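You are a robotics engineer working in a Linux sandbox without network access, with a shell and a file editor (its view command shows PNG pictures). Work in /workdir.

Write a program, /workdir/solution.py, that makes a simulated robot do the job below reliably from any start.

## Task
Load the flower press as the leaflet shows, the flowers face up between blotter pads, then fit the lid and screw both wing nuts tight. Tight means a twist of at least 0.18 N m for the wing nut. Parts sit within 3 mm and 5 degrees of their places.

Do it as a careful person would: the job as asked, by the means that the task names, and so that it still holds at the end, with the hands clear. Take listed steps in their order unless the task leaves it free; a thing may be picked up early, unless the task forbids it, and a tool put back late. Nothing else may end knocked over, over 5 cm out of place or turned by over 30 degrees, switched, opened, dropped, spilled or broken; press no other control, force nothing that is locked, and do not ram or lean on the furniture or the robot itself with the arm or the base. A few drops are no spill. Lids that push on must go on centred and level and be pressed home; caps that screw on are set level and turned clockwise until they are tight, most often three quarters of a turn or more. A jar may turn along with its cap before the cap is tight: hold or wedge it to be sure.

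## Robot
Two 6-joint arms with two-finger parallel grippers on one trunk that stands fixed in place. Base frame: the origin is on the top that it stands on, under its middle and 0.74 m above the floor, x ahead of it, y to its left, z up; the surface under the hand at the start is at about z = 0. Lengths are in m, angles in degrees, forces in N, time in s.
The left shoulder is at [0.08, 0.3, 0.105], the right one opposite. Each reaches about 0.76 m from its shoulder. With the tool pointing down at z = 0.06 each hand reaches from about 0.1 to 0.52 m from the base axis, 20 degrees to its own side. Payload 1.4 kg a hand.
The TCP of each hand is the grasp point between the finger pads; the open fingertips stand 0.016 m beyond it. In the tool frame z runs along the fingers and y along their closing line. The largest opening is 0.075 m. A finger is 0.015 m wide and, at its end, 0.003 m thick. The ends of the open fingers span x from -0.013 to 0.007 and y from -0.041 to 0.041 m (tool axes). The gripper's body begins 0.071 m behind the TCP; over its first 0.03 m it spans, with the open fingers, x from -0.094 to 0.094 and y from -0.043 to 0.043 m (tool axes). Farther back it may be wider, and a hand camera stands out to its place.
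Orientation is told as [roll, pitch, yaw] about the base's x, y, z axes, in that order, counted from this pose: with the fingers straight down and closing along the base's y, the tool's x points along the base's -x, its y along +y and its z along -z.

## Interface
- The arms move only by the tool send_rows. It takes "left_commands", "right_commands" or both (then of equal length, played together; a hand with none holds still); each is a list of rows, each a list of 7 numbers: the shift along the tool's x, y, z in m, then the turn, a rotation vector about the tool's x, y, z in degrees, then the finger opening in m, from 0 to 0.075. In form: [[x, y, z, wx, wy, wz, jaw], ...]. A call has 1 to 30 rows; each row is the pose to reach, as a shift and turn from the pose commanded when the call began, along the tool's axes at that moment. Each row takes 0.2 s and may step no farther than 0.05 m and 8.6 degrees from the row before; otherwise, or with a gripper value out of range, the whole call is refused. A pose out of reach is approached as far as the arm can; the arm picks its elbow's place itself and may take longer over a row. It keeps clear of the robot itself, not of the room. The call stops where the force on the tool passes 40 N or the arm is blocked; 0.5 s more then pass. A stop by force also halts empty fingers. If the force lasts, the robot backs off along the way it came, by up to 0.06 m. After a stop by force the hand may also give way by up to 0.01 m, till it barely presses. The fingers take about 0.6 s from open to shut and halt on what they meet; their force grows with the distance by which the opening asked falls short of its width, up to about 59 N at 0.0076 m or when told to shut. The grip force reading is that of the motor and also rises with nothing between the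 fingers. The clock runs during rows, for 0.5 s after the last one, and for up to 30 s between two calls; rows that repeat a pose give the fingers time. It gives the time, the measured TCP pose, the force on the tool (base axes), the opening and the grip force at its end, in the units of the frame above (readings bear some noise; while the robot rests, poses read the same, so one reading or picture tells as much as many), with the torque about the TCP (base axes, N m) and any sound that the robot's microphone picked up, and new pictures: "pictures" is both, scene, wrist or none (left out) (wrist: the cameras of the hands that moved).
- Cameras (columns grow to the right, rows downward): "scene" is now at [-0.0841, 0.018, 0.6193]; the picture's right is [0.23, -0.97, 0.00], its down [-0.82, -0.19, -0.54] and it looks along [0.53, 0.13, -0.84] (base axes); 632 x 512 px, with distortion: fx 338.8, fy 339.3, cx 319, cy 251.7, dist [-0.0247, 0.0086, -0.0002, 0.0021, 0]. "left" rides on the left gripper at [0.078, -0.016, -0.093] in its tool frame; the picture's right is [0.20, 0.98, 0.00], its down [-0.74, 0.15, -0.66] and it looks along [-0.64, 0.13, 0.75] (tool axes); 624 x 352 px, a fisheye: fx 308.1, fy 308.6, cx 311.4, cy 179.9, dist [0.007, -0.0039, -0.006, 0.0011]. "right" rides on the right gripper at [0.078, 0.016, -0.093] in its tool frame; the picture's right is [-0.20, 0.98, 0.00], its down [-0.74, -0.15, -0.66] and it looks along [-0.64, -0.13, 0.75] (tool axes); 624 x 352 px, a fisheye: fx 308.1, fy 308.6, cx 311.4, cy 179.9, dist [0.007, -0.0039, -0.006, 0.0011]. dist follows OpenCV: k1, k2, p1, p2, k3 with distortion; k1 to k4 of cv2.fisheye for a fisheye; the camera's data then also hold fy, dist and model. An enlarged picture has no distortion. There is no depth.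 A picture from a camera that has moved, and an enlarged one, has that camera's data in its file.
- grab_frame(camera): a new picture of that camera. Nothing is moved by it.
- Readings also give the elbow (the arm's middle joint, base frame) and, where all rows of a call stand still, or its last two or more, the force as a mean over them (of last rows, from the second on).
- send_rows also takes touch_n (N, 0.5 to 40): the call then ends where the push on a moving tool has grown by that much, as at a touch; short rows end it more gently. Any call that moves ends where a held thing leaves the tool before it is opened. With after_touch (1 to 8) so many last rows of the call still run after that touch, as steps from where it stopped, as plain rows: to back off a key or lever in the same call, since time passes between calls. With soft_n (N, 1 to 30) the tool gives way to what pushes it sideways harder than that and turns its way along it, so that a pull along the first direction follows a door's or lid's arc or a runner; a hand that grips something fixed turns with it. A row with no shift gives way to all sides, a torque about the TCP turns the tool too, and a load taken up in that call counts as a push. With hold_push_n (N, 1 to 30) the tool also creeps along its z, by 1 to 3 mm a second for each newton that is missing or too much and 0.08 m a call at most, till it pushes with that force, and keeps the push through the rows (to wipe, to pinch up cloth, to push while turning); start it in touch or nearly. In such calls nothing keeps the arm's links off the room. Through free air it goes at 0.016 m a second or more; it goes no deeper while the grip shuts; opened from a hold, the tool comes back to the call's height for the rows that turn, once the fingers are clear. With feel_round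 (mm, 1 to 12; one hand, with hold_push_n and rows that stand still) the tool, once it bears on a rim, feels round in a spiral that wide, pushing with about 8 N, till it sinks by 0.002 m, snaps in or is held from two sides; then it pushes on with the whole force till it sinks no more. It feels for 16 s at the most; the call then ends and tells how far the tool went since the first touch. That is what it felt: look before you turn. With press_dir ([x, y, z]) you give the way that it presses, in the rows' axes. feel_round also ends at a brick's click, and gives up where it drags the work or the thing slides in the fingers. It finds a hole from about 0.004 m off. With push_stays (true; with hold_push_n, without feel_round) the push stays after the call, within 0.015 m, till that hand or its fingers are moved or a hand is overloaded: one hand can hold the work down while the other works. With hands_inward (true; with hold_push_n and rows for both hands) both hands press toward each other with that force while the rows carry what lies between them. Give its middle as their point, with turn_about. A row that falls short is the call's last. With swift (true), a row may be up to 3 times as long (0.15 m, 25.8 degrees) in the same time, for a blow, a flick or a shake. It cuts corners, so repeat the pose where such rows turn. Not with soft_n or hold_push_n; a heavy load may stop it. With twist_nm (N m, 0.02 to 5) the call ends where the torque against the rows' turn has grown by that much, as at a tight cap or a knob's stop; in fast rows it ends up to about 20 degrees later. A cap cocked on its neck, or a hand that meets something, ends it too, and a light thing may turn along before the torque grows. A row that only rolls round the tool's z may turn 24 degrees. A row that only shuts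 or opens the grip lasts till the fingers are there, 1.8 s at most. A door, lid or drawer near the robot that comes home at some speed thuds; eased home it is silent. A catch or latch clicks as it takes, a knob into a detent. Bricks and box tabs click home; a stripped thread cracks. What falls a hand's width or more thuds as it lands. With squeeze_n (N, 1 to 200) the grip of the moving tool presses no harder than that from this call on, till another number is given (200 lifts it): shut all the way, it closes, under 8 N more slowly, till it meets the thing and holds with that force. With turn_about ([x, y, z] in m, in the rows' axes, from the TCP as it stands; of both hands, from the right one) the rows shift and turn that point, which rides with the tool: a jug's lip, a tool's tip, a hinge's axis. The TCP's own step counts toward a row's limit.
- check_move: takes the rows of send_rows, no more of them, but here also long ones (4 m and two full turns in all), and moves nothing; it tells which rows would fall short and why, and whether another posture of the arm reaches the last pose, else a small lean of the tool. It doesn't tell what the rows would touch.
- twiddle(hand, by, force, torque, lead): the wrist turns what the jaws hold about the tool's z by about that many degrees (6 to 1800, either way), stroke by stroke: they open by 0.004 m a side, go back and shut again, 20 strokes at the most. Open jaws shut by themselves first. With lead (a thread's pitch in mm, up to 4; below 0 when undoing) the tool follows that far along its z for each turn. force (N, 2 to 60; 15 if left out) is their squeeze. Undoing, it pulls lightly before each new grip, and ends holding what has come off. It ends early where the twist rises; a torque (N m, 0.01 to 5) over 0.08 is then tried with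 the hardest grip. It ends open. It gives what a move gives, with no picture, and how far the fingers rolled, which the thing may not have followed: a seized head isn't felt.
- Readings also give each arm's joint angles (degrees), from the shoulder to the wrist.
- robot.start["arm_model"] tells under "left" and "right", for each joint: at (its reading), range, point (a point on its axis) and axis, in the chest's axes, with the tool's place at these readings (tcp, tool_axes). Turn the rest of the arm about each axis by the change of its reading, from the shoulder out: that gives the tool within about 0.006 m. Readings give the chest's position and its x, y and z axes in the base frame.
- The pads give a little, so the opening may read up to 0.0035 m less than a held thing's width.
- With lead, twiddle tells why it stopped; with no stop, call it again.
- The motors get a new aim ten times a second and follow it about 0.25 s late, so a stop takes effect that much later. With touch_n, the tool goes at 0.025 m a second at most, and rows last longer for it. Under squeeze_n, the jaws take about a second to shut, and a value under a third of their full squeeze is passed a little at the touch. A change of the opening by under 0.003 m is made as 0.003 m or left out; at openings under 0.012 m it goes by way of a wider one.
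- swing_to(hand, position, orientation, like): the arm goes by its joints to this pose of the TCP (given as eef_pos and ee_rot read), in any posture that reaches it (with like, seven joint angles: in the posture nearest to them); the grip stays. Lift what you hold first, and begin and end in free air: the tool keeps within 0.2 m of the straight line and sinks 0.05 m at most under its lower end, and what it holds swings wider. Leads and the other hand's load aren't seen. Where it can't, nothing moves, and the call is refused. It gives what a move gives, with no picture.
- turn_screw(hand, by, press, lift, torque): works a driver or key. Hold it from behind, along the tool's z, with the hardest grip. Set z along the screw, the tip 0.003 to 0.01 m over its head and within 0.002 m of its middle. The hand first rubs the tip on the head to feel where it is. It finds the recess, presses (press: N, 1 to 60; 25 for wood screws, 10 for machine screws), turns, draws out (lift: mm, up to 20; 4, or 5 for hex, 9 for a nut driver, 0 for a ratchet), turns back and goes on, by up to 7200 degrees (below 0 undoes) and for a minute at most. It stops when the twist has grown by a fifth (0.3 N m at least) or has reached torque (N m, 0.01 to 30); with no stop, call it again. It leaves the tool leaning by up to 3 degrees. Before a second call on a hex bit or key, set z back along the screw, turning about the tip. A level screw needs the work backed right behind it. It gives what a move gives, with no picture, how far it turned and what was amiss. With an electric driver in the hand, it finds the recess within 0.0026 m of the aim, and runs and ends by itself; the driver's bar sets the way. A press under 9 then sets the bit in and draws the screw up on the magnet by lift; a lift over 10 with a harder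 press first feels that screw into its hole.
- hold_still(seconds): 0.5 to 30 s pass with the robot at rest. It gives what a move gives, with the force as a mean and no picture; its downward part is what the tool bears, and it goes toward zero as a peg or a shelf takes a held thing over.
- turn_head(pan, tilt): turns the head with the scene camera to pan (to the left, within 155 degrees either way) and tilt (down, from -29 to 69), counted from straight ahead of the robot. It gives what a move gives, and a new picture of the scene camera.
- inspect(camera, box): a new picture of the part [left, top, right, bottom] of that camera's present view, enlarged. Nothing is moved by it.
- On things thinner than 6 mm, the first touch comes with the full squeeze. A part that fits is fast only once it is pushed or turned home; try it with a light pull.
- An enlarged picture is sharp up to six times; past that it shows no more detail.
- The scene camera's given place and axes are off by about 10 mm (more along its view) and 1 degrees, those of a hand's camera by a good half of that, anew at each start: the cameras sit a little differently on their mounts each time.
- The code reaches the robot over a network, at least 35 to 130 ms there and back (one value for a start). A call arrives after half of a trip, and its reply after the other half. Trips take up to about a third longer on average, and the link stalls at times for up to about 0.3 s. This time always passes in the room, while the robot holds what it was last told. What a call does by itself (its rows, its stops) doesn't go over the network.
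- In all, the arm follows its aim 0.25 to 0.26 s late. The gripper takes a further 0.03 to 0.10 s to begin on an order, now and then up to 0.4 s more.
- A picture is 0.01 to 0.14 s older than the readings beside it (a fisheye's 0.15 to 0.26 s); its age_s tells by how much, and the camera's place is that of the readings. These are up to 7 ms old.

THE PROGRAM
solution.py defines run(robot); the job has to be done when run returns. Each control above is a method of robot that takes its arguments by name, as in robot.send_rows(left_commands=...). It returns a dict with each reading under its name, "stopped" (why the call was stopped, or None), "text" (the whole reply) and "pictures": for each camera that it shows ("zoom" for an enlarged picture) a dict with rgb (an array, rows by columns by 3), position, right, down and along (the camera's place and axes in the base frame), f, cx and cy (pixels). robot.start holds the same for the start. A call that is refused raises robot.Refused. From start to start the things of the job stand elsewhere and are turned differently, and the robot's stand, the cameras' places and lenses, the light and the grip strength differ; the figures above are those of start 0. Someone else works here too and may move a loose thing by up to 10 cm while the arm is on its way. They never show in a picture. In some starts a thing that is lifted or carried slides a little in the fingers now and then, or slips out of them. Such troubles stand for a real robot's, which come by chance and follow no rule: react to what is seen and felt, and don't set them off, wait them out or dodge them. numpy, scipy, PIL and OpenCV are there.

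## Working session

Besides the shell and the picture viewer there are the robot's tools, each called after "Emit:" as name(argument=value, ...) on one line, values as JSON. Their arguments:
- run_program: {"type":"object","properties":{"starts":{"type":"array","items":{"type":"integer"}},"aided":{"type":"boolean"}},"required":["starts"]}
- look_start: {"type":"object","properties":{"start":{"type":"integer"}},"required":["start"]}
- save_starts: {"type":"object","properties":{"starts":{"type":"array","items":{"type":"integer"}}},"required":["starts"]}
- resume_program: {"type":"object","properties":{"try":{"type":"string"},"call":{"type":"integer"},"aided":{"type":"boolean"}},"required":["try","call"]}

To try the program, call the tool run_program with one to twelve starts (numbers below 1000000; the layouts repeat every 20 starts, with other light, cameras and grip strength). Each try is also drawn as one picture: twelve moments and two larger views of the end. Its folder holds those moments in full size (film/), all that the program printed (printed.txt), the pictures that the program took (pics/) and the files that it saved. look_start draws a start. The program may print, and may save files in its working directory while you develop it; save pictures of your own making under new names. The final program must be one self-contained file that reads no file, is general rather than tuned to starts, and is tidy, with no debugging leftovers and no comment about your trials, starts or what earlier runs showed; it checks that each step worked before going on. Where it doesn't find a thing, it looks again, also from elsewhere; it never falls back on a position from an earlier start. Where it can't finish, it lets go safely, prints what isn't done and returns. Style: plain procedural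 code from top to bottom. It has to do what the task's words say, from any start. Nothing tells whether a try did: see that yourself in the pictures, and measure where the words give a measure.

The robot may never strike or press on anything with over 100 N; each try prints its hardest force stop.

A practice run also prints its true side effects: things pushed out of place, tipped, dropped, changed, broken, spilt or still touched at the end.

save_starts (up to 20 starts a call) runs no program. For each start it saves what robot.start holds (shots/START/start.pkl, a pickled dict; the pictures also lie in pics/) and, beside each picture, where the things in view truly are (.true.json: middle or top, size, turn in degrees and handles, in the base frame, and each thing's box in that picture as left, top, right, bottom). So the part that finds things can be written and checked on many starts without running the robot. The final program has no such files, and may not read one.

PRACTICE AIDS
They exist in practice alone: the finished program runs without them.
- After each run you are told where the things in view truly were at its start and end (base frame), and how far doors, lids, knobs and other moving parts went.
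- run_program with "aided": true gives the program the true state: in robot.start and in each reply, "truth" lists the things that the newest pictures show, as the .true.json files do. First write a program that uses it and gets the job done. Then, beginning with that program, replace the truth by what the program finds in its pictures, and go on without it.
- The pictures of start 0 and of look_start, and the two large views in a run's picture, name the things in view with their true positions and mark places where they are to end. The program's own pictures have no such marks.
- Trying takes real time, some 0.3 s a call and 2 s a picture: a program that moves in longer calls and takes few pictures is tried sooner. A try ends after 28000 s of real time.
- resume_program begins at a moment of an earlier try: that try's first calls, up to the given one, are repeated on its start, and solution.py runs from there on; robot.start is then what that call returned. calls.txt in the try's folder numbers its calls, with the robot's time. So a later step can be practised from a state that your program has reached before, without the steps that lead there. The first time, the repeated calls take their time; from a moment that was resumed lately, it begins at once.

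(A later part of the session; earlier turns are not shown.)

```bash
cd /workdir && cat src/90_run.py && cat tmp/sol_all.py
```

```text
# ---------------------------------------------------------------- the job

def take_stock():
    """Notes where the kit lies, once the arms are calibrated."""
    job.stack, job.top, job.top_kind = 0.0, RESTING_TOP["base"], "base"
    job.layer, job.things, job.nuts_on, job.failures = [], [], {}, []
    job.wanted = {**{colour: 3 for colour in LAYERS}, "nut": 2}
    base, lid = (next(mark.T for mark in job.marks if mark.kind == kind) for kind in ("base", "lid"))
    set_press(base)
    job.slabs = {"lid": [lid], "pad": [fit.T for fit in find_slabs(scene_view, "pad", 4, [base, lid])]}
    places = np.array([T[:2, 3] for T in [base, lid, *job.slabs["pad"]]])
    job.back = places[:, 0].max() + 0.047, places[:, 1].min() - 0.25
    survey(scene_view)
    map_board()


def get_ready(robot):
    set_up(robot)
    first_survey()
    calibrate()
    take_stock()


def check_press():
    """Makes sure that the lid lies level on the full stack, with a nut down on each end."""
    view = look_at_press()
    for side, nut in job.nuts_on.items():
        see_nut(view, level(*bolt_tip(side)[:2], nut.z, 0), THREADED, floors=[nut.z])
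    fit = fit_top(view, "lid")
    dbg("end lid %.2f" % fit.share, mm(gap(fit.T, raised(job.press, job.stack))))
    if fit.share < 0.6 or tilt(fit.T) > 4 * DEG:
        raise Trouble("the lid does not lie level")


def withdraw():
    """Lets go of everything and takes both hands clear."""
    for arm in getattr(job, "arms", ()):
        try:
            if not arm.parked:
                back_off(arm)
                park(arm)
        except (Mishap, job.robot.Refused):
            print("The %s hand could not be taken all the way aside." % arm.name)


def run(robot):
    steps = [("finding the kit", get_ready, robot)]
    for colour in LAYERS:
        steps += [("the pad under the %s flowers" % colour, add_slab, "pad"),
                  ("the %s flowers" % colour, add_flowers, colour)]
    steps += [("the top pad", add_slab, "pad"), ("the lid", add_slab, "lid"), ("the wing nuts", add_nuts),
              ("the last check", check_press)]
    for index, (_, step, *arguments) in enumerate(steps):
        try:
            step(*arguments)
        except (Trouble, Mishap, robot.Refused) as trouble:
            print("Stopped: %s. Not done: %s." % (trouble, ", ".join(name for name, *_ in steps[index:])))
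            break
    else:
        print("The press is loaded and both wing nuts are tight.")
    withdraw()
import sys; sys.path.insert(0,'/workdir')
from devrun import *
def things(tr): return tr['things'] if isinstance(tr,dict) else tr
def report(tag,r):
    tr=things(r.get('truth') or [])
    base=[t for t in tr if t['name']=='press base']
    if not base: return dbg('TRUE',tag,'no base',len(tr))
    B=level(*base[0]['centre'][:2],0,base[0]['yaw']*DEG); out=[]
    if B[:2,0]@job.press[:2,0]<0: B=B@level(0,0,0,np.pi)
    for t in sorted(tr,key=lambda t:(round(t['centre'][2]*200),apply(inverse(B),t['centre'])[0])):
        p=(apply(inverse(B),t['centre'])*1000).round().astype(int); n=t['name'].split()
        if 'head' in n: out.append('%s%d,%d%s'%(n[0][:2],p[0],p[1],'' if not t['tilt'] else 't%d'%t['tilt']))
        elif 'nut' in n: out.append('NUT%d z%d %d'%(np.sign(p[0]),p[2],(t['yaw']-base[0]['yaw'])%360))
        elif 'lid' in n or 'pad' in n: out.append('[%d,%d z%d]'%tuple(p))
    dbg('TRUE',tag,'t%.0f'%r['time'] if 'time' in r else '','base',base[0]['centre'][:2],base[0]['yaw'],' '.join(out))
def side_pose():
    arm=job.right
    for back in (0,0.015,0.03):
        p=np.array([0.16+back,-0.09,0.09]); yaw=np.arctan2(*(job.press[:2,3]-p[:2])[::-1])
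        T=pose(hand_axes(yaw,30*DEG),p)
        if reach(arm,T) is not None and reach(arm,raised(T,0.04)) is not None:
            travel(arm,T,step=0.04); arm.parked=True; job.side=True; return
def side_look(tag):
    pts=apply(job.press,box_corners(0.115,0.045,-0.015,0.085))
    try:
        v=hand_view(job.right,pts); keep('side',v,T=job.press); report(tag,job.robot.last)
    except Exception as e: dbg('side failed',e)
def main(R):
    job.side=False
    spy('take_stock',lambda r:(dbg('misfit',job.misfit.round(1)),checkpoint('cal')))
    spy('add_slab',lambda r,kind:checkpoint('%s%d'%(kind,round(job.stack*1000))))
    _af=core.add_flowers
    def af(colour):
        _af(colour); checkpoint('%s_%d'%(colour,R.n))
    core.add_flowers=af
    _sd=core.screw_down
    def sd(side,z):
        dbg('SCREW',side,'%.1f'%(z*1000)); _sd(side,z); checkpoint('nut_%d'%R.n)
        if len(job.nuts_on)==2:
            if not job.side: side_pose()
            side_look('after %d z %.1f %s'%(side,job.nuts_on[side].z*1000,job.nuts_on[side].tight))
    core.screw_down=sd
    def fine(tag):
        if job.side and len(job.nuts_on)==2:
            report(tag,R.inspect(camera='right',box=zoom_box(job.right.lens,tool(job.right)@job.right.eye,apply(job.press,box_corners(0.115,0.045,-0.015,0.085)))))
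    _gn=core.grip_nut
    def gn(arm):
        try: _gn(arm)
        finally: fine('.grip')
    core.grip_nut=gn
    spy('turn_nut',lambda r,*a:fine('.turn'))
    _wu=core.wind_up
    def wu(hold):
        fine('.stop'); r=_wu(hold); fine('.wound'); return r
    core.wind_up=wu
    core.run(R)
    if not job.side: side_pose()
    side_look('end')
def run(robot): guarded(robot,main)
```

```bash
cd /workdir && cat src/00_head.py src/10_geom.py src/20_arm.py
```

```text
"""Loads the flower press as its leaflet shows, fits the lid and screws both wing nuts tight.

The arms' readings are off by some degrees, so the program first calibrates arms and cameras on the
parts, whose shapes it knows. The left hand then does the work at the press; the right hand passes
it the flowers that lie beyond its reach.
"""
from types import SimpleNamespace as Bag

import cv2
import numpy as np
from scipy.ndimage import gaussian_filter1d, map_coordinates
from scipy.optimize import least_squares, nnls
from scipy.spatial import cKDTree
from scipy.spatial.transform import Rotation

DEG = np.pi / 180
UP = np.array([0.0, 0.0, 1.0])

# The kit, in metres. Slabs are given as half length, half width and thickness.
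LAYERS = ("yellow", "purple", "pink")
SLAB = {"base": (0.105, 0.040, 0.015), "pad": (0.100, 0.028, 0.006), "lid": (0.105, 0.029, 0.012)}
BOARD_TOP = 0.008
RESTING_TOP = {"base": 0.023, "pad": 0.022, "lid": 0.020}
BOLT_X, BOLT_R, BOLT_TOP, HOLE_R = 0.083, 0.003, 0.096, 0.0042
SPOT_PITCH, SPOT_R = 0.048, 0.02075
FLOWER_R, FLOWER_H, HEART_R, HEART_Z = 0.019, 0.009, 0.0052, 0.0073
FLOWER_RINGS, BACK_RINGS = ((0.0194, 0.002), (0.01825, 0.0058)), ((0.0105, 0.009), (0.012, 0.007))
HUB_R, HUB_H, WING_HALF = 0.0073, 0.0085, 0.0015
WING = ((0.0074, 0.0018), (0.0134, 0.0045), (0.0165, 0.0131), (0.0163, 0.0166), (0.010, 0.0181), (0.0061, 0.0099))

# The robot.
JOINTS = [0, 1, 3, 4, 5, 6]
TIP = 0.016
FINGER_END = (0.0055, 0.002)
WRIST = (-0.0445, 0.0, -0.166)
HAND_CORNERS = np.array([(0, 0, TIP), (-0.094, 0, -0.071), (0.094, 0, -0.071)])
OPEN, FLOWER_JAW, NUT_JAW, WING_JAW = 0.075, 0.054, 0.046, 0.06
TRAVEL_Z = 0.128

# Friction and play are mastered by bringing each joint to rest from the same side, the way of RUN_UP.
RUN_UP = np.array([1.0, 1.0, 1.0, -1.0, 1.0, 1.0])
LEAD = np.array([0.7, 0.6, 0.5, 0.5, 0.8, 1.0]) * DEG
SHORT = np.array([0.03, 0.08, 0.05, 0.05, 0.05, 0.05]) * DEG
SIDEWAYS = np.array([True, False, False, False, True, True])

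job = Bag()


class Trouble(Exception):
    """A step that could not be done."""


class Mishap(Exception):
    """An attempt that went wrong and may be made again."""


# ---------------------------------------------------------------- geometry

def spin(vector):
    return cv2.Rodrigues(np.array(vector, float))[0]


def spin_vector(R):
    axis = np.array([R[2, 1] - R[1, 2], R[0, 2] - R[2, 0], R[1, 0] - R[0, 1]]) / 2
    sine, cosine = np.linalg.norm(axis), (R[0, 0] + R[1, 1] + R[2, 2] - 1) / 2
    if sine < 1e-4:
        return axis if cosine > 0 else cv2.Rodrigues(np.ascontiguousarray(R))[0].ravel()
    return axis * np.arctan2(sine, cosine) / sine


def pose(R=np.eye(3), p=(0, 0, 0)):
    T = np.eye(4)
    T[:3, :3], T[:3, 3] = R, p
    return T


def inverse(T):
    return pose(T[:3, :3].T, -T[:3, :3].T @ T[:3, 3])


def apply(T, points):
    return np.asarray(points, float) @ T[:3, :3].T + T[:3, 3]


def nudged(T, twist):
    """The pose shifted, and turned about its own origin, along the base's axes."""
    return pose(spin(twist[3:]) @ T[:3, :3], T[:3, 3] + twist[:3])


def gap(goal, T):
    return np.r_[goal[:3, 3] - T[:3, 3], spin_vector(goal[:3, :3] @ T[:3, :3].T)]


def raised(T, dz):
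    return pose(T[:3, :3], T[:3, 3] + dz * UP)


def level(x, y, z, yaw):
    return pose(spin(yaw * UP), (x, y, z))


def heading(T):
    return np.arctan2(T[1, 0], T[0, 0])


def facing(T):
    """The way that a hand's camera faces."""
    return np.arctan2(-T[0, 1], T[1, 1])


def tilt(T):
    return np.arccos(min(1.0, abs(T[2, 2])))


def wrap(angle, period=2 * np.pi):
    return (angle + period / 2) % period - period / 2


def unit(v):
    return v / (np.linalg.norm(v, axis=-1, keepdims=True) + 1e-12)


def apart(a, b):
    return float(np.hypot(a[0] - b[0], a[1] - b[1]))


def squared(axes):
    U, _, V = np.linalg.svd(np.array(axes, float).T)
    return U @ V


def hand_axes(yaw, lean=0.0, roll=0.0):
    """Fingers down, the hand's camera facing along yaw; lean swings the fingertips that way."""
    return spin(yaw * UP) @ spin([0, -lean, 0]) @ spin([roll, 0, 0]) @ np.diag([-1.0, 1.0, -1.0])


# ---------------------------------------------------------------- arms

# An arm's errors: joint offsets, sag for each metre of lever, the camera's twist, the stand's shift and tilt.
ERROR_MEAN = np.r_[np.zeros(6), np.array([1, 0, 4, 5]) * DEG, np.zeros(11)]
ERROR_SPREAD = np.r_[np.full(6, 2 * DEG), np.array([1, 1.5, 3, 3]) * DEG, np.full(3, 0.004), np.full(3, 0.8 * DEG),
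                     np.full(3, 0.008), np.full(2, 1 * DEG)]
PLAY = np.array([0.2, 0, 0, 0.2, 0.2, 0.2]) * DEG


def make_arm(name, start):
    """An arm as it truly stands; its model is the arm as readings and commands take it."""
    given, chest = start["arm_model"][name], np.array(start["chest position"])
    model = Bag(zero=np.array(given["at"])[JOINTS] * DEG, points=np.array(given["point"])[JOINTS] + chest,
                axes=unit(np.array(given["axis"])[JOINTS]),
                home=pose(squared(given["tool_axes"]), np.array(given["tcp"]) + chest))
    arm = Bag(name=name, model=model, zero=model.zero, limits=np.array(given["range"])[JOINTS] * DEG,
              command=model.home, motor=model.zero.copy(), slack=np.zeros(6),
              lag=np.array([[-0.6, -1.6, -1.2, -1.0, -0.9, -1.1], [0.55, 1.1, 1.1, 1.0, 1.0, 1.1]]) * DEG,
              mount=inverse(model.home) @ camera_pose(start["pictures"][name]),
              lens=lens_of(start["pictures"][name]), jaw=OPEN, width=OPEN, tint=None, reply={}, tips=[], in_step=True,
              parked=False, primed=False)
    set_errors(arm, ERROR_MEAN.copy())
    return arm


def stand(arm, errors):
    foot = pose(p=arm.model.points[0])
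    return nudged(foot, np.r_[errors[16:21], 0]) @ inverse(foot)


def set_errors(arm, errors):
    T = stand(arm, errors)
    arm.errors, arm.home = errors, T @ arm.model.home
    arm.points, arm.axes = apply(T, arm.model.points), arm.model.axes @ T[:3, :3].T
    arm.eye = nudged(arm.mount, errors[10:16])


def chain(arm, q):
    """The tool's pose at these joint angles, and each joint's place and axis."""
    R, p, places, axes = np.eye(3), np.zeros(3), [], []
    for point, axis, turn in zip(arm.points, arm.axes, q - arm.zero):
        places.append(R @ point + p)
        axes.append(R @ axis)
        R = R @ spin(axis * turn)
        p = places[-1] - R @ point
    return pose(R, p) @ arm.home, np.array(places), np.array(axes)


def jacobian(point, places, axes):
    return np.vstack([np.cross(axes, point - places).T, axes.T])


def solve(arm, T, seed):
    """The joint angles nearest to the seed that give this pose, or None."""
    q = seed.copy()
    for _ in range(40):
        here, places, axes = chain(arm, q)
        miss = gap(T, here)
        if np.abs(miss).max() < 2e-6:
            return q
        J = jacobian(here[:3, 3], places, axes)
        step = np.linalg.solve(J.T @ J + 1e-6 * np.eye(6), J.T @ miss)
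        q += step * min(1.0, 0.4 / np.abs(step).max())
    return None


def bend(arm, q, errors):
    """By how much the links stand off their motors, play aside."""
    T, places, axes = chain(arm.model, q)
    lever = np.cross(axes[1:5], apply(T, (-0.02, 0, -0.06)) - places[1:5]) @ -UP
    return errors[:6] + np.r_[0, errors[6:10] * lever, 0]


def links(arm, motor, slack, errors):
    return motor + bend(arm, motor, errors) + PLAY * slack


def posture(arm):
    return links(arm, arm.motor, arm.slack, arm.errors)


def tool(arm):
    """Where the tool truly is."""
    return chain(arm, posture(arm))[0]


def within_limits(arm, q, margin=2.5 * DEG):
    motor = q - arm.errors[:6]
    return bool(np.all(motor > arm.limits[:, 0] + margin) and np.all(motor < arm.limits[:, 1] - margin)
                and motor[2] > 24 * DEG)


def azimuth(arm, place):
    return np.arctan2(place[1] - arm.points[0][1], place[0] - arm.points[0][0])


def reach(arm, T, margin=2.5 * DEG):
    """The elbow-up posture for a pose of the tool, or None if the arm cannot take it."""
    wrist, camera = apply(T, [WRIST, (0.1, 0, -0.09)])
    if apart(wrist, arm.points[0]) < 0.145 + 0.2 * margin or apart(camera, arm.points[0]) < 0.075 + 0.2 * margin:
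        return None
    way, sense = azimuth(arm, wrist), np.sign(arm.axes[[0, 5], 2])
    seed = np.array([way * sense[0], 0.3, 1.5, 1.3, np.pi / 2, wrap(facing(T) - way) * sense[1]])
    q = solve(arm, T, seed)
    return q if q is not None and within_limits(arm, q, margin) else None


def in_reach(arm, poses):
    return [T for T in poses if reach(arm, T) is not None]


def leaned(arm, T, most, point=(0, 0, TIP), margin=2.5 * DEG):
    """The pose, leaned outward about a point of the tool no more than the arm needs; or None."""
    pivot = apply(T, point)
    axis = unit(np.cross(pivot - arm.points[0], UP))
    for lean in np.arange(0, most + 1e-6, 1.5 * DEG):
        R = spin(axis * lean) @ T[:3, :3]
        candidate = pose(R, pivot - R @ point)
        if reach(arm, candidate, margin) is not None:
            return candidate
    return None


def read_pose(reply, name):
    roll, pitch, yaw = np.array(reply[name + "_ee_rot"]) * DEG
    return pose(hand_axes(yaw, -pitch, roll), reply[name + "_eef_pos"])


def take_reading(arm, reply):
    rough = np.array(reply[arm.name + "_joint angles"])[JOINTS] * DEG
    picture = (reply.get("pictures") or {}).get(arm.name)
    read = camera_pose(picture) @ inverse(arm.mount) if picture else read_pose(reply, arm.name)
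    motor = solve(arm.model, read, rough)
    if motor is None or np.abs(motor - rough).max() > 0.5 * DEG:
        motor = rough
    arm.slack = np.clip(arm.slack - (motor - arm.motor) / PLAY.max(), -1, 1)
    arm.motor, arm.width, arm.reply = motor, reply[arm.name + "_width"], reply


def send(arm, commands, jaws=None, **options):
    """Plays joint commands as rows, with more rows between those that lie too far apart."""
    jaws = [arm.jaw] * len(commands) if jaws is None else jaws
    steps, last, arm.parked, arm.primed = [], arm.command, False, False
    for q, jaw in zip(commands, jaws):
        T = chain(arm.model, np.clip(q, arm.limits[:, 0] + 0.1 * DEG, arm.limits[:, 1] - 0.1 * DEG))[0]
        way = gap(T, last)
        turn = spin_vector(last[:3, :3].T @ T[:3, :3])
        widest = 23 if np.linalg.norm(way[:3]) < 1e-6 and np.hypot(*turn[:2]) < 1e-5 else 8.4
        count = int(max(np.linalg.norm(way[:3]) / 0.048, np.linalg.norm(turn) / (widest * DEG))) + 1
        steps += [(nudged(last, way * k / count), jaw) for k in range(1, count + 1)]
        last = T
    for first in range(0, len(steps), 30):
        rows, begin = [], arm.command
        for T, jaw in steps[first:first + 30]:
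            local = inverse(arm.command) @ T
            rows.append([float(v) for v in (*local[:3, 3], *spin_vector(local[:3, :3]) / DEG, jaw)])
        extra = {k: v for k, v in options.items() if k != "pictures" or first + 30 >= len(steps)}
        reply = job.robot.send_rows(**{arm.name + "_commands": rows}, **extra)
        arm.command, arm.jaw = T, jaw
        take_reading(arm, reply)
        if reply["stopped"] or any("out of reach" in key for key in reply):
            arm.command = nearest_on_way([begin] + [T for T, _ in steps[first:first + 30]], read_pose(reply, arm.name))
            arm.in_step = False
            return False
    return True


def nearest_on_way(way, T):
    """Where a stop leaves the command: on the rows' line, as far along as the tool got."""
    poses = [nudged(a, gap(b, a) * share) for a, b in zip(way, way[1:]) for share in np.linspace(0, 1, 11)]
    return min(poses, key=lambda P: np.linalg.norm(gap(P, T) * [1, 1, 1, 0.1, 0.1, 0.1]))


def get_in_step(arm):
    """After a stop, makes sure of the commanded pose by naming it outright. It needs free air."""
    if not arm.in_step:
        T = chain(arm.model, arm.motor + lag_along(arm, 0))[0]
        angles = Rotation.from_matrix(T[:3, :3] @ hand_axes(0)).as_euler("xyz", degrees=True)
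        try:
            reply = job.robot.swing_to(hand=arm.name, position=T[:3, 3].tolist(), orientation=angles.tolist())
            take_reading(arm, reply)
            arm.command, arm.in_step = T, True
        except job.robot.Refused:
            pass


def motor_for(arm, q, direction):
    """The motor angles that bring the links to q, coming along the direction."""
    return q - bend(arm, q - arm.errors[:6], arm.errors) + PLAY * direction


def lag_along(arm, direction):
    """How far a command must lead its motor to overcome friction; midway for a joint at rest."""
    return arm.lag.mean(0) + direction * (arm.lag[1] - arm.lag[0]) / 2


def commands_for(arm, path):
    """Joint commands that make the links follow a path in spite of friction and play."""
    commands, at, motor, direction = [], posture(arm), arm.motor, np.zeros(6)
    for q in path:
        moves = np.abs(q - at) > 0.08 * DEG
        direction = np.where(moves, np.sign(q - at), direction)
        motor = np.where(moves, motor_for(arm, q, direction), motor)
        at = np.where(moves, q, at)
        commands.append(motor + lag_along(arm, direction))
    return commands, motor, direction


def route(arm, start, goal, step):
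    """Postures from one to another, with the tool on a straight line that bends round the arm's own foot."""
    a, b, foot = chain(arm, start)[0][:3, 3], chain(arm, goal)[0][:3, 3], arm.points[0]
    count = int(max(np.linalg.norm(b - a) / step, np.abs(goal - start).max() / (7.5 * DEG))) + 1
    path, nearest = [], min(0.2, apart(a, foot), apart(b, foot))
    for share in np.arange(1, count + 1) / count:
        rough, place = start + share * (goal - start), a + share * (b - a)
        place += unit((place - foot) * [1, 1, 0]) * max(0, nearest - apart(place, foot))
        q = solve(arm, pose(chain(arm, rough)[0][:3, :3], place), rough)
        path.append(q if q is not None and within_limits(arm, q, 1.5 * DEG) else rough)
    return path


def run_up(arm, q):
    """Commands that back every joint off and bring it to q from the same side as always."""
    motor = motor_for(arm, q, RUN_UP)
    back = motor - RUN_UP * 0.9 * DEG + lag_along(arm, -RUN_UP)
    end = motor + lag_along(arm, RUN_UP)
    ramp = [end - RUN_UP * short * DEG for short in (0.9, 0.6, 0.3, 0, 0, 0)]
    return [back, back] + ramp + [motor + lag_along(arm, 0)], motor


def learn_lag(arm, motor, direction, rate):
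    miss = np.clip(motor - arm.motor, -0.5 * DEG, 0.5 * DEG)
    arm.lag[0] += rate * miss * (direction < 0)
    arm.lag[1] += rate * miss * (direction > 0)


def posture_for(arm, T):
    q = reach(arm, T, 1.2 * DEG)
    if q is None:
        raise Mishap("the %s hand cannot reach %s" % (arm.name, T[:3, 3].round(3)))
    return q


def play(arm, commands, jaw=None, **options):
    if not send(arm, commands, None if jaw is None else [jaw] * len(commands), **options):
        raise Mishap(arm.reply["stopped"] or "the %s hand fell short" % arm.name)


def path_through(arm, goals, step):
    postures = [posture(arm)] + [posture_for(arm, T) for T in goals]
    return [q for start, goal in zip(postures, postures[1:]) for q in route(arm, start, goal, step)]


def move(arm, goals, step=0.035, exact=False, **options):
    """Takes the tool through these poses. An exact move ends with a run-up, which needs free air."""
    path = path_through(arm, goals, step)
    if exact:
        ending, motor = run_up(arm, path[-1])
        play(arm, commands_for(arm, path[:-1])[0] + ending, **options)
        arm.slack, arm.primed = -RUN_UP, True
        learn_lag(arm, motor, RUN_UP, 0.6)
    else:
        commands, motor, direction = commands_for(arm, path)
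        play(arm, commands + [commands[-1]] * 2 + [motor + lag_along(arm, 0)], **options)


def above(arm, goal, rise):
    """A pose over the goal from which every joint comes to it the way of the run-up."""
    q = posture_for(arm, goal)
    lead = RUN_UP * (q - posture_for(arm, raised(goal, rise)))
    return chain(arm, q - RUN_UP * np.maximum(lead, LEAD))[0]


def glide(arm, way):
    """Turns the joints on by these angles the way of the run-up, first those that move the tool sideways."""
    way = np.where(way > 0.04 * DEG, way, 0)
    motor, commands = arm.motor, []
    for part in (way * SIDEWAYS, way * ~SIDEWAYS) if way.max() > DEG else (way,):
        motor, last = motor + RUN_UP * part, np.minimum(part, 0.9 * DEG)
        shares = np.linspace(1, 0, int(np.ceil((part - last).max() / DEG)) + 1)[1:]
        shorts = [last + share * (part - last) for share in shares]
        shorts += [np.minimum(last, short * DEG) for short in (0.6, 0.3) if short * DEG < last.max()] + [0, 0, 0]
        commands += [motor + lag_along(arm, RUN_UP * (part > 0)) - RUN_UP * short for short in shorts]
    play(arm, commands + [motor + lag_along(arm, 0)])
    arm.primed = True
    if np.abs(motor - arm.motor).max() < 0.7 * DEG:
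        learn_lag(arm, motor, RUN_UP * (way > 0), 0.4)


def approach(arm, goal, tolerance, rise=0.012, point=(0, 0, TIP), span=0.02):
    """Brings a point that rides with the tool down to its goal; span is the lever on which yaw counts."""
    weights, work, q = np.array([1, 1, 0.7, 0.015, 0.015, span]), pose(p=point), posture_for(arm, goal)
    for attempt in range(5):
        if attempt or not arm.primed or min(RUN_UP * (q - posture(arm))) < -0.05 * DEG:
            lift = goal[2, 3] + rise - tool(arm)[2, 3]
            move(arm, [raised(tool(arm), lift)] * int(lift > 0.004) + [above(arm, goal, rise)], 0.006, exact=True)
        step = RUN_UP * (motor_for(arm, q, RUN_UP) - arm.motor) - SHORT
        for glides in range(6):
            glide(arm, step)
            T, places, axes = chain(arm, posture(arm))
            miss = weights * gap(goal @ work, T @ work)
            dbg("   glide", (step / DEG).round(2), mm(miss / weights))
            if miss[2] < (-0.003 if glides else -0.007) or glides and np.hypot(*miss[:2]) > 0.005:
                raise Mishap("the hand has met something")
            if np.linalg.norm(miss) < tolerance:
                return
            J = weights[:, None] * jacobian((T @ work)[:3, 3], places, axes) * RUN_UP
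            step = nnls(np.vstack([J, np.diag([0.03, 0.06, 0.06, 0.02, 0.015, 0.005])]), np.r_[miss, np.zeros(6)])[0]
            step[step < 0.045 * DEG] = 0
            if np.linalg.norm(J @ step - miss) > min(0.8 * np.linalg.norm(miss), 1.2 * tolerance):
                break
        if np.linalg.norm(miss) < tolerance * (1.25 + 0.25 * attempt):
            return
    if np.linalg.norm(miss) > 3.5 * tolerance:
        raise Mishap("the hand would not come to its place")


def way_up(arm, T, z):
    """Poses that lift the tool to a height; straight up for as long as the arm can."""
    radial = (T[:3, 3] - arm.points[0]) * [1, 1, 0]
    easier, pull, way = unit(radial) * np.sign(0.25 - np.linalg.norm(radial)), 0.0, []
    for dz in np.linspace(0, z - T[2, 3], max(0, int((z - T[2, 3]) / 0.028 + 0.85)) + 1)[1:]:
        for more in np.arange(0, 0.12, 0.008):
            lifted = pose(T[:3, :3], T[:3, 3] + dz * UP + (pull + more) * easier)
            if reach(arm, lifted) is not None:
                way, pull = way + [lifted], pull + more
                break
    return way


def travel(arm, goal, height=None, **options):
    """Goes up, across and down to the goal."""
    height = job.travel_z if height is None else height
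    move(arm, way_up(arm, tool(arm), height) + way_up(arm, goal, height)[::-1] + [goal], **options)


def set_jaw(arm, opening, **options):
    """Opens or shuts the fingers with the arm at rest."""
    take_reading(arm, job.robot.send_rows(**{arm.name + "_commands": [[0.0] * 6 + [opening]] * 2}, **options))
    arm.jaw = opening
    return arm.width


def park(arm):
    """Takes the hand to its own side, out of the scene camera's way and above what lies there."""
    foot = arm.points[0] * [1, 1, 0]
    goal = (pose(hand_axes(35 * DEG), foot + (0.10, 0.20, job.travel_z)) if arm is job.left
            else pose(hand_axes(-15 * DEG, 15 * DEG), foot + (0.30, -0.09, 0.19)))
    if not arm.parked:
        travel(arm, goal, step=0.04)
        arm.parked = True
```

```bash
cd /workdir && cat src/55_bench.py src/70_flowers.py
```

```text
# ---------------------------------------------------------------- what lies on the bench

def lookouts():
    """Ways to look at the bench, each more thorough than the last; they take points and give a view."""
    yield scene_view
    for arm in job.arms:
        park(arm)
    yield scene_view
    for arm, places in ((job.left, ((0.4, 0.1), (0.18, 0.05), (0.45, 0.35), (0.25, 0.45))),
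                        (job.right, ((0.42, -0.1), (0.25, -0.1), (0.35, -0.3)))):
        for place in places:
            goal = leaned(arm, view_pose(arm, np.r_[place, 0], azimuth(arm, place), 10 * DEG, height=0.15), 30 * DEG)
            if goal is not None:
                travel(arm, goal, exact=True, jaw=OPEN)
                yield lambda points: hand_view(arm, points)
        park(arm)


def survey(look):
    """Brings the lists of loose flowers and nuts up to date wherever the bench can be seen."""
    centre, half = np.array([0.33, 0.06, 0.0]), (0.28, 0.42)
    view = look(box_corners(*half, 0, 0.02) + centre)
    hide(view, apply(job.press, box_corners(0.1, 0.028, 0, job.stack + FLOWER_H * bool(job.layer))))
    for side in job.nuts_on:
        hide(view, apply(job.press, box_corners(0.02, 0.02, job.stack, job.stack + 0.03) + (side * BOLT_X, 0, 0)))
    seen = []
    for kind, count in job.wanted.items():
        found = (spots(view, "brass", centre, half, 0.015, 0.009, 0.25) if kind == "nut"
                 else spots(view, kind, centre, half, 0.013, 0.017, 0.35))
        found = [spot for spot in found if spot.p[0] < job.back[0] + 0.04 and failures_at(spot.p) < 6
                 and all(apart(spot.p, thing.p) > 0.026 for thing in seen if kind == "nut")]
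        seen += [Bag(kind=kind, **vars(spot)) for spot in found[:count]]
    hidden = [thing for thing in job.things if all(apart(thing.p, other.p) > 0.03 for other in seen)
              and sample(view.clear, project(view, ring(0.025, 0, 8) + thing.p)[:, None]).min() < 0.5]
    job.things = seen + hidden
    keep("survey", view, things=job.things)


def failures_at(place, arm=None):
    return sum(apart(place, other) < 0.02 and arm in (None, name) for other, name in job.failures)


def find_thing(kind):
    """The loose flower of this colour, or the nut, that is easiest to take."""
    def doubt(thing):
        return failures_at(thing.p) + 10 * max(0, (0.35 if kind == "nut" else 0.62) - thing.score)

    best = None
    for patience, look in enumerate(lookouts()):
        survey(look)
        best = min((thing for thing in job.things if thing.kind == kind), default=None,
                   key=lambda thing: apart(thing.p, job.left.points[0]) + 0.2 * doubt(thing))
        if best is not None and doubt(best) <= 3 * patience:
            return best
    if best is None:
        raise Trouble("no %s was found" % (kind if kind == "nut" else kind + " flower"))
    return best


def map_board():
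    """Notes the places that lie well within the spread of the kit, and so on its board."""
    places = [thing.p[:2] for thing in job.things if thing.score > 0.6] + [mark.T[:2, 3] for mark in job.marks]
    places += [T[:2, 3] for T in job.slabs["pad"]]
    hull = cv2.convexHull(np.array(places, np.float32))
    grid = ground_grid(np.mean(places, 0), 0.3, 0.3, BOARD_TOP, 0.005).reshape(-1, 3)
    job.board = grid[[cv2.pointPolygonTest(hull, (float(x), float(y)), True) > 0.022 for x, y, _ in grid]]


def slab_points(kind, z):
    length, width, _ = SLAB[kind]
    return np.array([(x, y, z) for x in np.linspace(-length, length, 19) for y in np.linspace(-width, width, 7)])


def bolt_tip(side):
    return apply(job.press, (side * BOLT_X, 0, BOLT_TOP - RESTING_TOP["base"]))


def bolt_distance(place):
    return min(apart(place, bolt_tip(side)) for side in (-1, 1))


def obstacles(ignore=None):
    """Points all over what stands on the bench."""
    points = [job.bolts, apply(job.press, np.vstack([slab_points("base", 0), slab_points("pad", job.stack)]))]
    points += [apply(T, slab_points(kind, 0)) for kind, poses in job.slabs.items() for T in poses]
    points += [apply(job.press, ring(0.017, BOLT_TOP - 0.005, 16) + (side * BOLT_X, 0, 0)) for side in job.nuts_on]
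    for thing in job.things + job.layer:
        if thing is not ignore:
            radius, z = (0.016, 0.008) if thing.kind == "nut" else (FLOWER_R, 0.004)
            points += [ring(radius, z, 16) + thing.p, ring(radius / 2, z, 6) + thing.p]
    return np.vstack(points)


def hand_gap(T, jaw, points):
    """How near a hand comes to these points; what lies between the open fingers counts as clear."""
    x, y, z = apply(inverse(T), points[points[:, 2] > apply(T, HAND_CORNERS)[:, 2].min() - 0.002]).T
    up, aside = TIP - z, np.abs(y)
    body = np.max([np.abs(x) - 0.1, aside - 0.045, z + 0.071], 0)
    roots = np.max([np.abs(x + 0.05) - 0.045, aside - jaw / 2 - 0.03, z + 0.055], 0)
    fingers = np.max([-up, x - 0.007, -0.8 * (x + 0.005 + 0.7 * up), 0.012 - aside, aside - jaw / 2 - 0.003 - 0.27 * up], 0)
    return np.min([body, roots, fingers], initial=1.0)


def leaflet_gap(arm, T, jaw):
    """How near a hand and its wrist come to the leaflet, which leans away behind the kit."""
    wrist = apply(T, WRIST)
    motor = wrist - 0.016 * UP + 0.11 * unit((wrist - arm.points[0]) * [1, 1, 0])
    corners = [(x, side * (jaw / 2 + 0.03), -0.055) for x in (-0.094, 0.0) for side in (-1, 1)] + [(0.1, 0, -0.075)]
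    x, y, z = np.vstack([apply(T, corners), motor]).T
    return np.maximum(0.82 * (job.back[0] + 0.7 * z - x), job.back[1] - y).min()


def crowding(arm, T, jaw, points):
    """A cost that grows as a hand in this pose gets close to other things."""
    near, leaflet = hand_gap(T, jaw, points), leaflet_gap(arm, T, jaw)
    bolts = hand_gap(T, jaw, job.bolts) - 0.008 * (arm is job.right)
    return sum(slope * max(0, room - gap_) for gap_, room, slope in
               ((near, 0.008, 100), (near, 0.002, 500), (bolts, 0.005, 500), (leaflet, 0.018, 150),
                (leaflet, 0.006, 500)))


def free_place():
    """A clear place on the board that both hands reach well."""
    room = cKDTree(obstacles()[:, :2]).query(job.board[:, :2])[0]
    far = np.max([np.linalg.norm(job.board[:, :2] - arm.points[0][:2], axis=1) for arm in job.arms], 0)
    press = np.linalg.norm(np.maximum(np.abs(apply(inverse(job.press), job.board))[:, :2] - SLAB["base"][:2], 0), axis=1)
    cost = (0.1 * far + np.maximum(0, far - 0.42) + 8 * np.maximum(0, 0.04 - room) + 2 * np.maximum(0, 0.07 - press)
            + 0.02 * np.array([failures_at(place) for place in job.board]))
    return job.board[cost.argmin()]


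def hand_over(place, tip_z, yaw, lean=0.0):
    """The tool's pose with the lowest corners of its fingertips at a height, round a place."""
    R = hand_axes(yaw, lean)
    grip = np.r_[place[:2], tip_z + 0.003 + 0.005 * np.sin(abs(lean))]
    return pose(R, grip - R @ (0, 0, TIP - 0.003))


def first_in_reach(arm, options, margin=6 * DEG):
    """The cheapest of these grips that the arm can take and lift from; or None."""
    return next((grip for grip in sorted(options, key=lambda grip: grip.cost)
                 if all(reach(arm, raised(grip.T, dz), margin) is not None for dz in (0.035, 0))), None)


def easiest_grip(arm, place, tip_z, jaw, leans, ignore=None, dislike=lambda yaw: 0.0):
    """The best pose for a hand round a place, with its cost; or None."""
    points, way, options = obstacles(ignore), azimuth(arm, place), []
    for turn in np.arange(-120, 121, 5) * DEG:
        for lean in leans:
            T = hand_over(place, tip_z, way + turn, lean)
            cost = 0.1 * abs(turn) + 2 * lean + 0.8 * (lean > 0 or arm is job.right) + dislike(way + turn)
            options.append(Bag(T=T, arm=arm, cost=cost + crowding(arm, T, jaw, points)))
    return first_in_reach(arm, options)


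def way_is_clear(arm, way):
    """Tells whether a hand keeps its distance on the way through these poses; near the ends less will do."""
    if len(in_reach(arm, way)) < len(way):
        return False
    points, widest = obstacles(), 0.008 if arm is job.left else 0.025
    for T in (chain(arm, q)[0] for q in path_through(arm, way, 0.008)):
        room = min(widest, 0.005 + 0.3 * min(apart(T[:3, 3], end[:3, 3]) for end in (way[0], way[-1])))
        if min(hand_gap(T, arm.width, points), leaflet_gap(arm, T, arm.width),
               bolt_distance(apply(T, (0, 0, TIP))) - FLOWER_R - BOLT_R) < room:
            return False
    return True


def carry(arm, goal):
    """Takes a small thing to a pose by the lowest way that leads clear of the press and its bolts."""
    here = tool(arm)
    z = max(here[2, 3] + 0.02, goal[2, 3], 0.062)
    side = np.sign(apply(inverse(job.press), arm.points[0])[1])
    corner, gate, middle = apply(job.press, [(0.17, 0.09 * side, 0), (-0.005, 0.075 * side, 0), (-0.005, 0, 0)])
    for via in ([], [middle], [gate, middle], [corner, gate, middle], [middle, gate]) if arm is job.left else ([],):
        way = [raised(here, z - here[2, 3])] + [pose(goal[:3, :3], np.r_[p[:2], z]) for p in [*via, goal[:3, 3]]]
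        if way_is_clear(arm, way):
            dbg("low way", len(via))
            return move(arm, way + [goal], step=0.025, exact=True)
    travel(arm, goal, step=0.025, exact=True)


def lean_of(T):
    return np.arcsin(T[:3, 2] @ (np.cos(facing(T)), np.sin(facing(T)), 0))


def put_aside(arm, dislike=lambda yaw: 0.0):
    """Sets down on a clear place whatever small thing a hand still holds, and lifts the hand clear."""
    if arm.jaw == 0 and arm.width > 0.008:
        grip = easiest_grip(arm, free_place(), BOARD_TOP + 0.003, FLOWER_JAW, [lean_of(tool(arm))], dislike=dislike)
        try:
            if grip is not None:
                travel(arm, above(arm, grip.T, 0.018), step=0.025, exact=True)
                approach(arm, grip.T, 0.002)
        except Mishap:
            pass
    back_off(arm)


def tip_over(arm, lean, extent):
    """Swings the hand to a far lean, low over a clear part of the board, and lets its load fall over.

    Extent is how far the load reaches below the fingertips.
    """
    points, options = obstacles(), []
    room, board = cKDTree(points[:, :2]), cKDTree(job.board[:, :2])
    height = max(0.005 - (HAND_CORNERS @ hand_axes(0, lean).T)[:, 2].min(), extent + 0.002 + TIP * np.cos(lean))
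    for place in job.board[::7]:
        for yaw in np.arange(0, 360, 15) * DEG:
            T = pose(hand_axes(yaw, lean), place + height * UP)
            landing, body, wrist = apply(T, [(0, 0, 0), (0, 0, -0.11), WRIST])
            cost = 100 * max(0, 0.055 - room.query(landing[:2])[0]) + 10 * board.query(body[:2])[0]
            cost += failures_at(place)
            if cost < 4 and 0.16 < apart(wrist, arm.points[0]) < 0.45 and bolt_distance(wrist) > 0.11:
                options.append(Bag(T=T, cost=cost + crowding(arm, T, FLOWER_JAW, points)))
    for option in sorted(options, key=lambda option: option.cost):
        high = raised(option.T, job.travel_z - option.T[2, 3])
        upright = leaned(arm, pose(hand_axes(facing(high)), high[:3, 3]), 20 * DEG)
        if option.cost < 5 and upright is not None and all(reach(arm, T, 5 * DEG) is not None for T in (option.T, high)):
            dbg("tip over at", option.T[:3, 3], "yaw %.0f cost %.1f" % (facing(high) / DEG, option.cost))
            travel(arm, upright, step=0.025)
            move(arm, [high, raised(option.T, 0.02)], 0.02)
            move(arm, [raised(tool(arm), option.T[2, 3] - tool(arm)[2, 3])], 0.005)
            dbg("release", mm(gap(option.T, tool(arm))), arm.width, arm.reply[arm.name + "_contact_force"])
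            set_jaw(arm, FLOWER_JAW)
            return move(arm, [high, upright], 0.02)
    raise Mishap("there is no room to turn it over")


def back_off(arm):
    """Opens the fingers a little and lifts the hand clear."""
    if arm.jaw < arm.width - 0.001 or arm.jaw == 0:
        set_jaw(arm, min(OPEN, arm.width + 0.016))
    way = way_up(arm, tool(arm), job.travel_z)
    try:
        if way:
            move(arm, way, step=0.015)
    except Mishap:
        pass
    get_in_step(arm)


def attempts(count, what):
    """Counts the attempts at a step, and gives the step up after the last."""
    yield from range(count)
    raise Trouble(what)


# ---------------------------------------------------------------- flowers

LYING = (0.006, 0.006, 0.005, 20 * DEG, 20 * DEG, 1e-3)
LEVEL = (0.004, 0.004, 0.0002, 0.5 * DEG, 0.5 * DEG, 1e-3)
LAID = (0.004, 0.004, 0.0003, 10 * DEG, 10 * DEG, 1e-3)
PINCHED = (0.004, 0.004, 0.001, 8 * DEG, 8 * DEG, 1e-3)
FLOWER_MIDDLE = np.array([0, 0, FLOWER_H / 2])
FLOWER_SQUEEZE = 3
LEANS = np.arange(0, 31, 5) * DEG
SCOOP_LEAN, FLIP_LEAN, SCOOP_AHEAD = 40 * DEG, -65 * DEG, (-0.0012, 0, 0.001)


def is_scooping(T):
    return tilt(T) > (LEANS[-1] + SCOOP_LEAN) / 2


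def hide_bolts(view, above_z):
    for x in (-BOLT_X, BOLT_X):
        hide(view, apply(job.press, box_corners(0.0035, 0.0035, above_z - RESTING_TOP["base"],
                                                BOLT_TOP - RESTING_TOP["base"]) + (x, 0, 0)))


def flower_view(arm, T):
    view = hand_view(arm, box_corners(0.04, 0.04, -0.008, 0.015) + T[:3, 3])
    hide_bolts(view, T[2, 3] + FLOWER_H)
    return view


def see_flower(arm, colour, T, spread):
    """Fits a loose flower near this pose in a close picture from a hand."""
    view = flower_view(arm, T)
    near = spots(view, colour, T[:3, 3], (0.022, 0.022), T[2, 3] + 0.005, 0.017, 0.3)
    fit = fit_flower(view, colour, pose(T[:3, :3], np.r_[near[0].p[:2], T[2, 3]]), spread) if near else None
    keep("flower", view, T0=T, T=fit and fit.T, colour=colour)
    if fit:
        dbg("see", colour, "%.2f %.2f" % (fit.cover, fit.snug), fit.face_down, fit.anchored, mm(gap(fit.T, T)[:3]), mm(fit.T[:3, 3]), "tilt %.0f" % (tilt(fit.T) / DEG))
    if fit is None or fit.cover < 0.8 or fit.snug < (0.4 if fit.anchored else 0.6):
        raise Mishap("the flower is no longer where it was")
    z = min((0, BOARD_TOP, RESTING_TOP["lid"], RESTING_TOP["pad"], job.top), key=lambda z: abs(z - fit.T[2, 3]))
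    if tilt(fit.T) < 8 * DEG and abs(z - fit.T[2, 3]) < 0.0035 and not is_scooping(tool(arm)):
        fit.T = fit_flower(view, colour, pose(p=np.r_[fit.T[:2, 3], z]), LEVEL).T
    return fit


def flower_in_hand(arm, colour, hold):
    """Looks how the held flower, which the fingers squash a little, sits in the hand now."""
    if arm.width < 0.02:
        raise Mishap("the flower slipped out")
    T, across = tool(arm) @ hold, hold[1, :3]
    view = flower_view(arm, T)
    fit = fit_flower(view, colour, T, PINCHED, np.eye(3) - np.outer(across, across) * (1 - arm.width / FLOWER_R / 2))
    keep("heldflower", view, T0=T, T=fit.T, colour=colour, hold=hold, width=arm.width)
    dbg("in hand %.2f %.2f" % (fit.cover, fit.snug), fit.face_down, fit.anchored, mm(gap(fit.T, T)))
    return inverse(tool(arm)) @ fit.T if fit.cover > 0.75 and fit.snug > (0.3 if fit.anchored else 0.6) else hold


def flower_grip(arm, flower, T, face_down=False):
    """The way in which a hand takes a flower: a tilted one across its slope, one face down with a far lean."""
    tilted, middle, now = tilt(T) > 8 * DEG, apply(T, FLOWER_MIDDLE), facing(tool(arm))
    tip_z = max(BOARD_TOP + 0.0005, middle[2] - 0.003) if tilted else T[2, 3] + 0.002
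    close, failures = apart(tool(arm)[:3, 3], middle) < 0.04, failures_at(middle, arm.name)

    def dislike(yaw):
        slope = abs(T[:3, 2] @ (-np.sin(yaw), np.cos(yaw), 0)) * tilted
        return (12 * slope + 0.5 * close * abs(wrap(yaw - now)) + 0.6 * failures
                + 0.2 * min(failures, 1) * np.cos(2 * yaw + 2 * failures))

    if face_down and not tilted:
        scoop = easiest_grip(arm, middle, tip_z - 0.0007, FLOWER_JAW, [SCOOP_LEAN], flower, dislike)
        if scoop is not None and scoop.cost < 5:
            scoop.T = scoop.T @ pose(p=SCOOP_AHEAD)
            return scoop
    return easiest_grip(arm, middle, tip_z, FLOWER_JAW, LEANS, flower, dislike)


def look_at_flower(arm, flower):
    """Takes the hand over a flower; gives the flower's fit and the pose in which to take it."""
    fit = Bag(T=pose(p=flower.p - FLOWER_MIDDLE), face_down=False)
    for looks in range(4):
        grip = flower_grip(arm, flower, fit.T, fit.face_down)
        if grip is None:
            raise Mishap("the flower lies out of reach")
        if looks == 3 or looks and np.linalg.norm(gap(grip.T, tool(arm))[3:]) < 12 * DEG:
            return fit, grip.T
        travel(arm, above(arm, grip.T, 0.03), None if apart(tool(arm)[:3, 3], flower.p) > 0.04 else 0,
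               exact=True, jaw=FLOWER_JAW)
        fit = see_flower(arm, flower.kind, fit.T, LAID if flower.p[2] > job.top else LYING)
        flower.p = apply(fit.T, FLOWER_MIDDLE)


def pinch_flower(arm, T):
    """Shuts the fingers lightly on a flower; gives its pose in the hand."""
    width = set_jaw(arm, 0.0, squeeze_n=FLOWER_SQUEEZE)
    dbg("width", width, arm.reply[arm.name + "_grasp_force"])
    if not 0.026 < width < 0.042:
        raise Mishap("the flower was not gripped")
    hold = inverse(tool(arm)) @ T
    hold[1, 3] -= apply(hold, FLOWER_MIDDLE)[1]
    return hold


def flower_goal(hold, place, R):
    """The tool's pose, with these axes, in which the held flower hangs just over a place."""
    rim = apply(hold, np.vstack([ring(0.017, 0), ring(0.017, FLOWER_H)]))
    lowest = (np.vstack([rim, box_corners(0.005, 0.02, 0, TIP)]) @ R.T)[:, 2].min()
    return pose(R, np.r_[place[:2] - (R @ apply(hold, FLOWER_MIDDLE))[:2], place[2] + 0.0012 - lowest])


def set_flower_down(arm, colour, hold, place, R, tolerance):
    """Carries the held flower to a place, with the hand's axes R, and lets it go there."""
    carry(arm, above(arm, flower_goal(hold, place, R), 0.018))
    hold = flower_in_hand(arm, colour, hold)
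    approach(arm, flower_goal(hold, place, R), tolerance)
    set_jaw(arm, FLOWER_JAW - 0.004)
    move(arm, [raised(tool(arm), 0.02)], 0.008)


def pass_flower(arm, colour, hold):
    """Lays the held flower flat on the board where the left hand can take it straight."""
    place, lean = free_place(), lean_of(tool(arm))
    grip = easiest_grip(arm, place, BOARD_TOP + 0.002, FLOWER_JAW, [lean])
    if grip is None:
        raise Mishap("there is no way to put the flower down")
    dbg("pass to", place, "lean %.0f" % (lean / DEG))
    set_flower_down(arm, colour, hold, place, grip.T[:3, :3], 0.002)
    job.things.append(Bag(kind=colour, p=place + FLOWER_MIDDLE, score=1.0))


def fetch_flower(flower, place):
    """Brings a flower to its place on the pad, or first to where the left hand can take it straight.

    Tells whether the pad is to be looked at again.
    """
    grips = [flower_grip(arm, flower, pose(p=flower.p - FLOWER_MIDDLE)) for arm in job.arms]
    grips = grips[:1] if flower.p[2] > job.top and grips[0] else grips
    arm = min(filter(None, grips), key=lambda grip: grip.cost, default=Bag(arm=job.left)).arm
    dbg("flower", flower.kind, flower.p, "%.2f" % flower.score, arm.name, [g and round(float(g.cost), 1) for g in grips], len(job.things))
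    try:
        park(job.right if arm is job.left else job.left)
        fit, grip = look_at_flower(arm, flower)
        approach(arm, grip, 0.0009 if is_scooping(grip) else 0.0014, 0.014)
        hold = pinch_flower(arm, fit.T)
        job.things = [thing for thing in job.things if thing is not flower]
        if arm is job.left and tilt(hold) < 6 * DEG and tilt(grip) < 3 * DEG and not fit.face_down:
            set_flower_down(arm, flower.kind, hold, place, hand_axes(heading(job.press)), 0.0007)
            return True
        if is_scooping(grip):
            tip_over(arm, FLIP_LEAN, FLOWER_R)
            park(arm)
        else:
            pass_flower(arm, flower.kind, hold)
        return flower.p[2] > job.top
    except Mishap as mishap:
        dbg("MISHAP", mishap)
        job.failures.append((flower.p, arm.name))
        job.things = [thing for thing in job.things if thing is not flower]
        put_aside(arm)
        return True


def look_at_layer(colour):
    """Looks at the top pad; gives the places that are still empty and the flowers that lie amiss."""
    view, top = look_at_press(), raised(job.press, job.stack)
    near = [spot.p for spot in spots(view, colour, top[:3, 3], (0.12, 0.12), top[2, 3] + 0.005, 0.017, 0.45)
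            if np.all(np.abs(apply(inverse(top), spot.p)[:2]) < SLAB["pad"][:2])]
    bare = Bag(**vars(view))
    for p in near:
        hide(bare, flower_cloud() * 1.1 + p - FLOWER_MIDDLE)
    pad = fit_top(bare, "pad")
    dbg("pad %.2f" % pad.share, pad.count, mm(gap(pad.T, top)))
    if pad.share > 0.6:
        top = nudged(top, gap(pad.T, top) * (0.5, 0.5, 1, 0, 0, 0.5))
    places = [apply(top, (k * SPOT_PITCH, 0, 0)) for k in (-1, 1, 0)]
    job.top, job.layer, strays = top[2, 3], [], []
    hide_bolts(view, job.top + FLOWER_H)
    for p in near:
        fit = fit_flower(view, colour, pose(p=np.r_[p[:2], job.top]), LAID)
        flower = Bag(kind=colour, p=apply(fit.T, FLOWER_MIDDLE), score=1.0)
        off = min(apart(flower.p, place) for place in places)
        dbg("  laid %.2f %.2f" % (fit.cover, fit.snug), fit.face_down, fit.anchored, mm(apply(inverse(top), flower.p)[:2]), "tilt %.0f" % (tilt(fit.T) / DEG))
        (job.layer if off < 0.0018 and tilt(fit.T) < 10 * DEG and not fit.face_down else strays).append(flower)
    job.wanted[colour] = 3 - len(job.layer)
    return [place for place in places if all(apart(flower.p, place) > 0.01 for flower in job.layer)], strays


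def add_flowers(colour):
    """Lays three flowers of a colour on the top pad, and sets right any that lie amiss."""
    changed = True
    for _ in attempts(24, "the %s flowers could not all be laid" % colour):
        try:
            if changed:
                empty, strays = look_at_layer(colour)
            if not empty:
                return
            if strays:
                job.things += strays
                fetch_flower(strays[0], min(empty, key=lambda place: apart(place, strays[0].p)))
                job.things = [thing for thing in job.things if all(thing is not stray for stray in strays)]
            else:
                changed = fetch_flower(find_thing(colour), empty[0])
        except Mishap as mishap:
            dbg("MISHAP outer", mishap)
            for arm in job.arms:
                back_off(arm)
```

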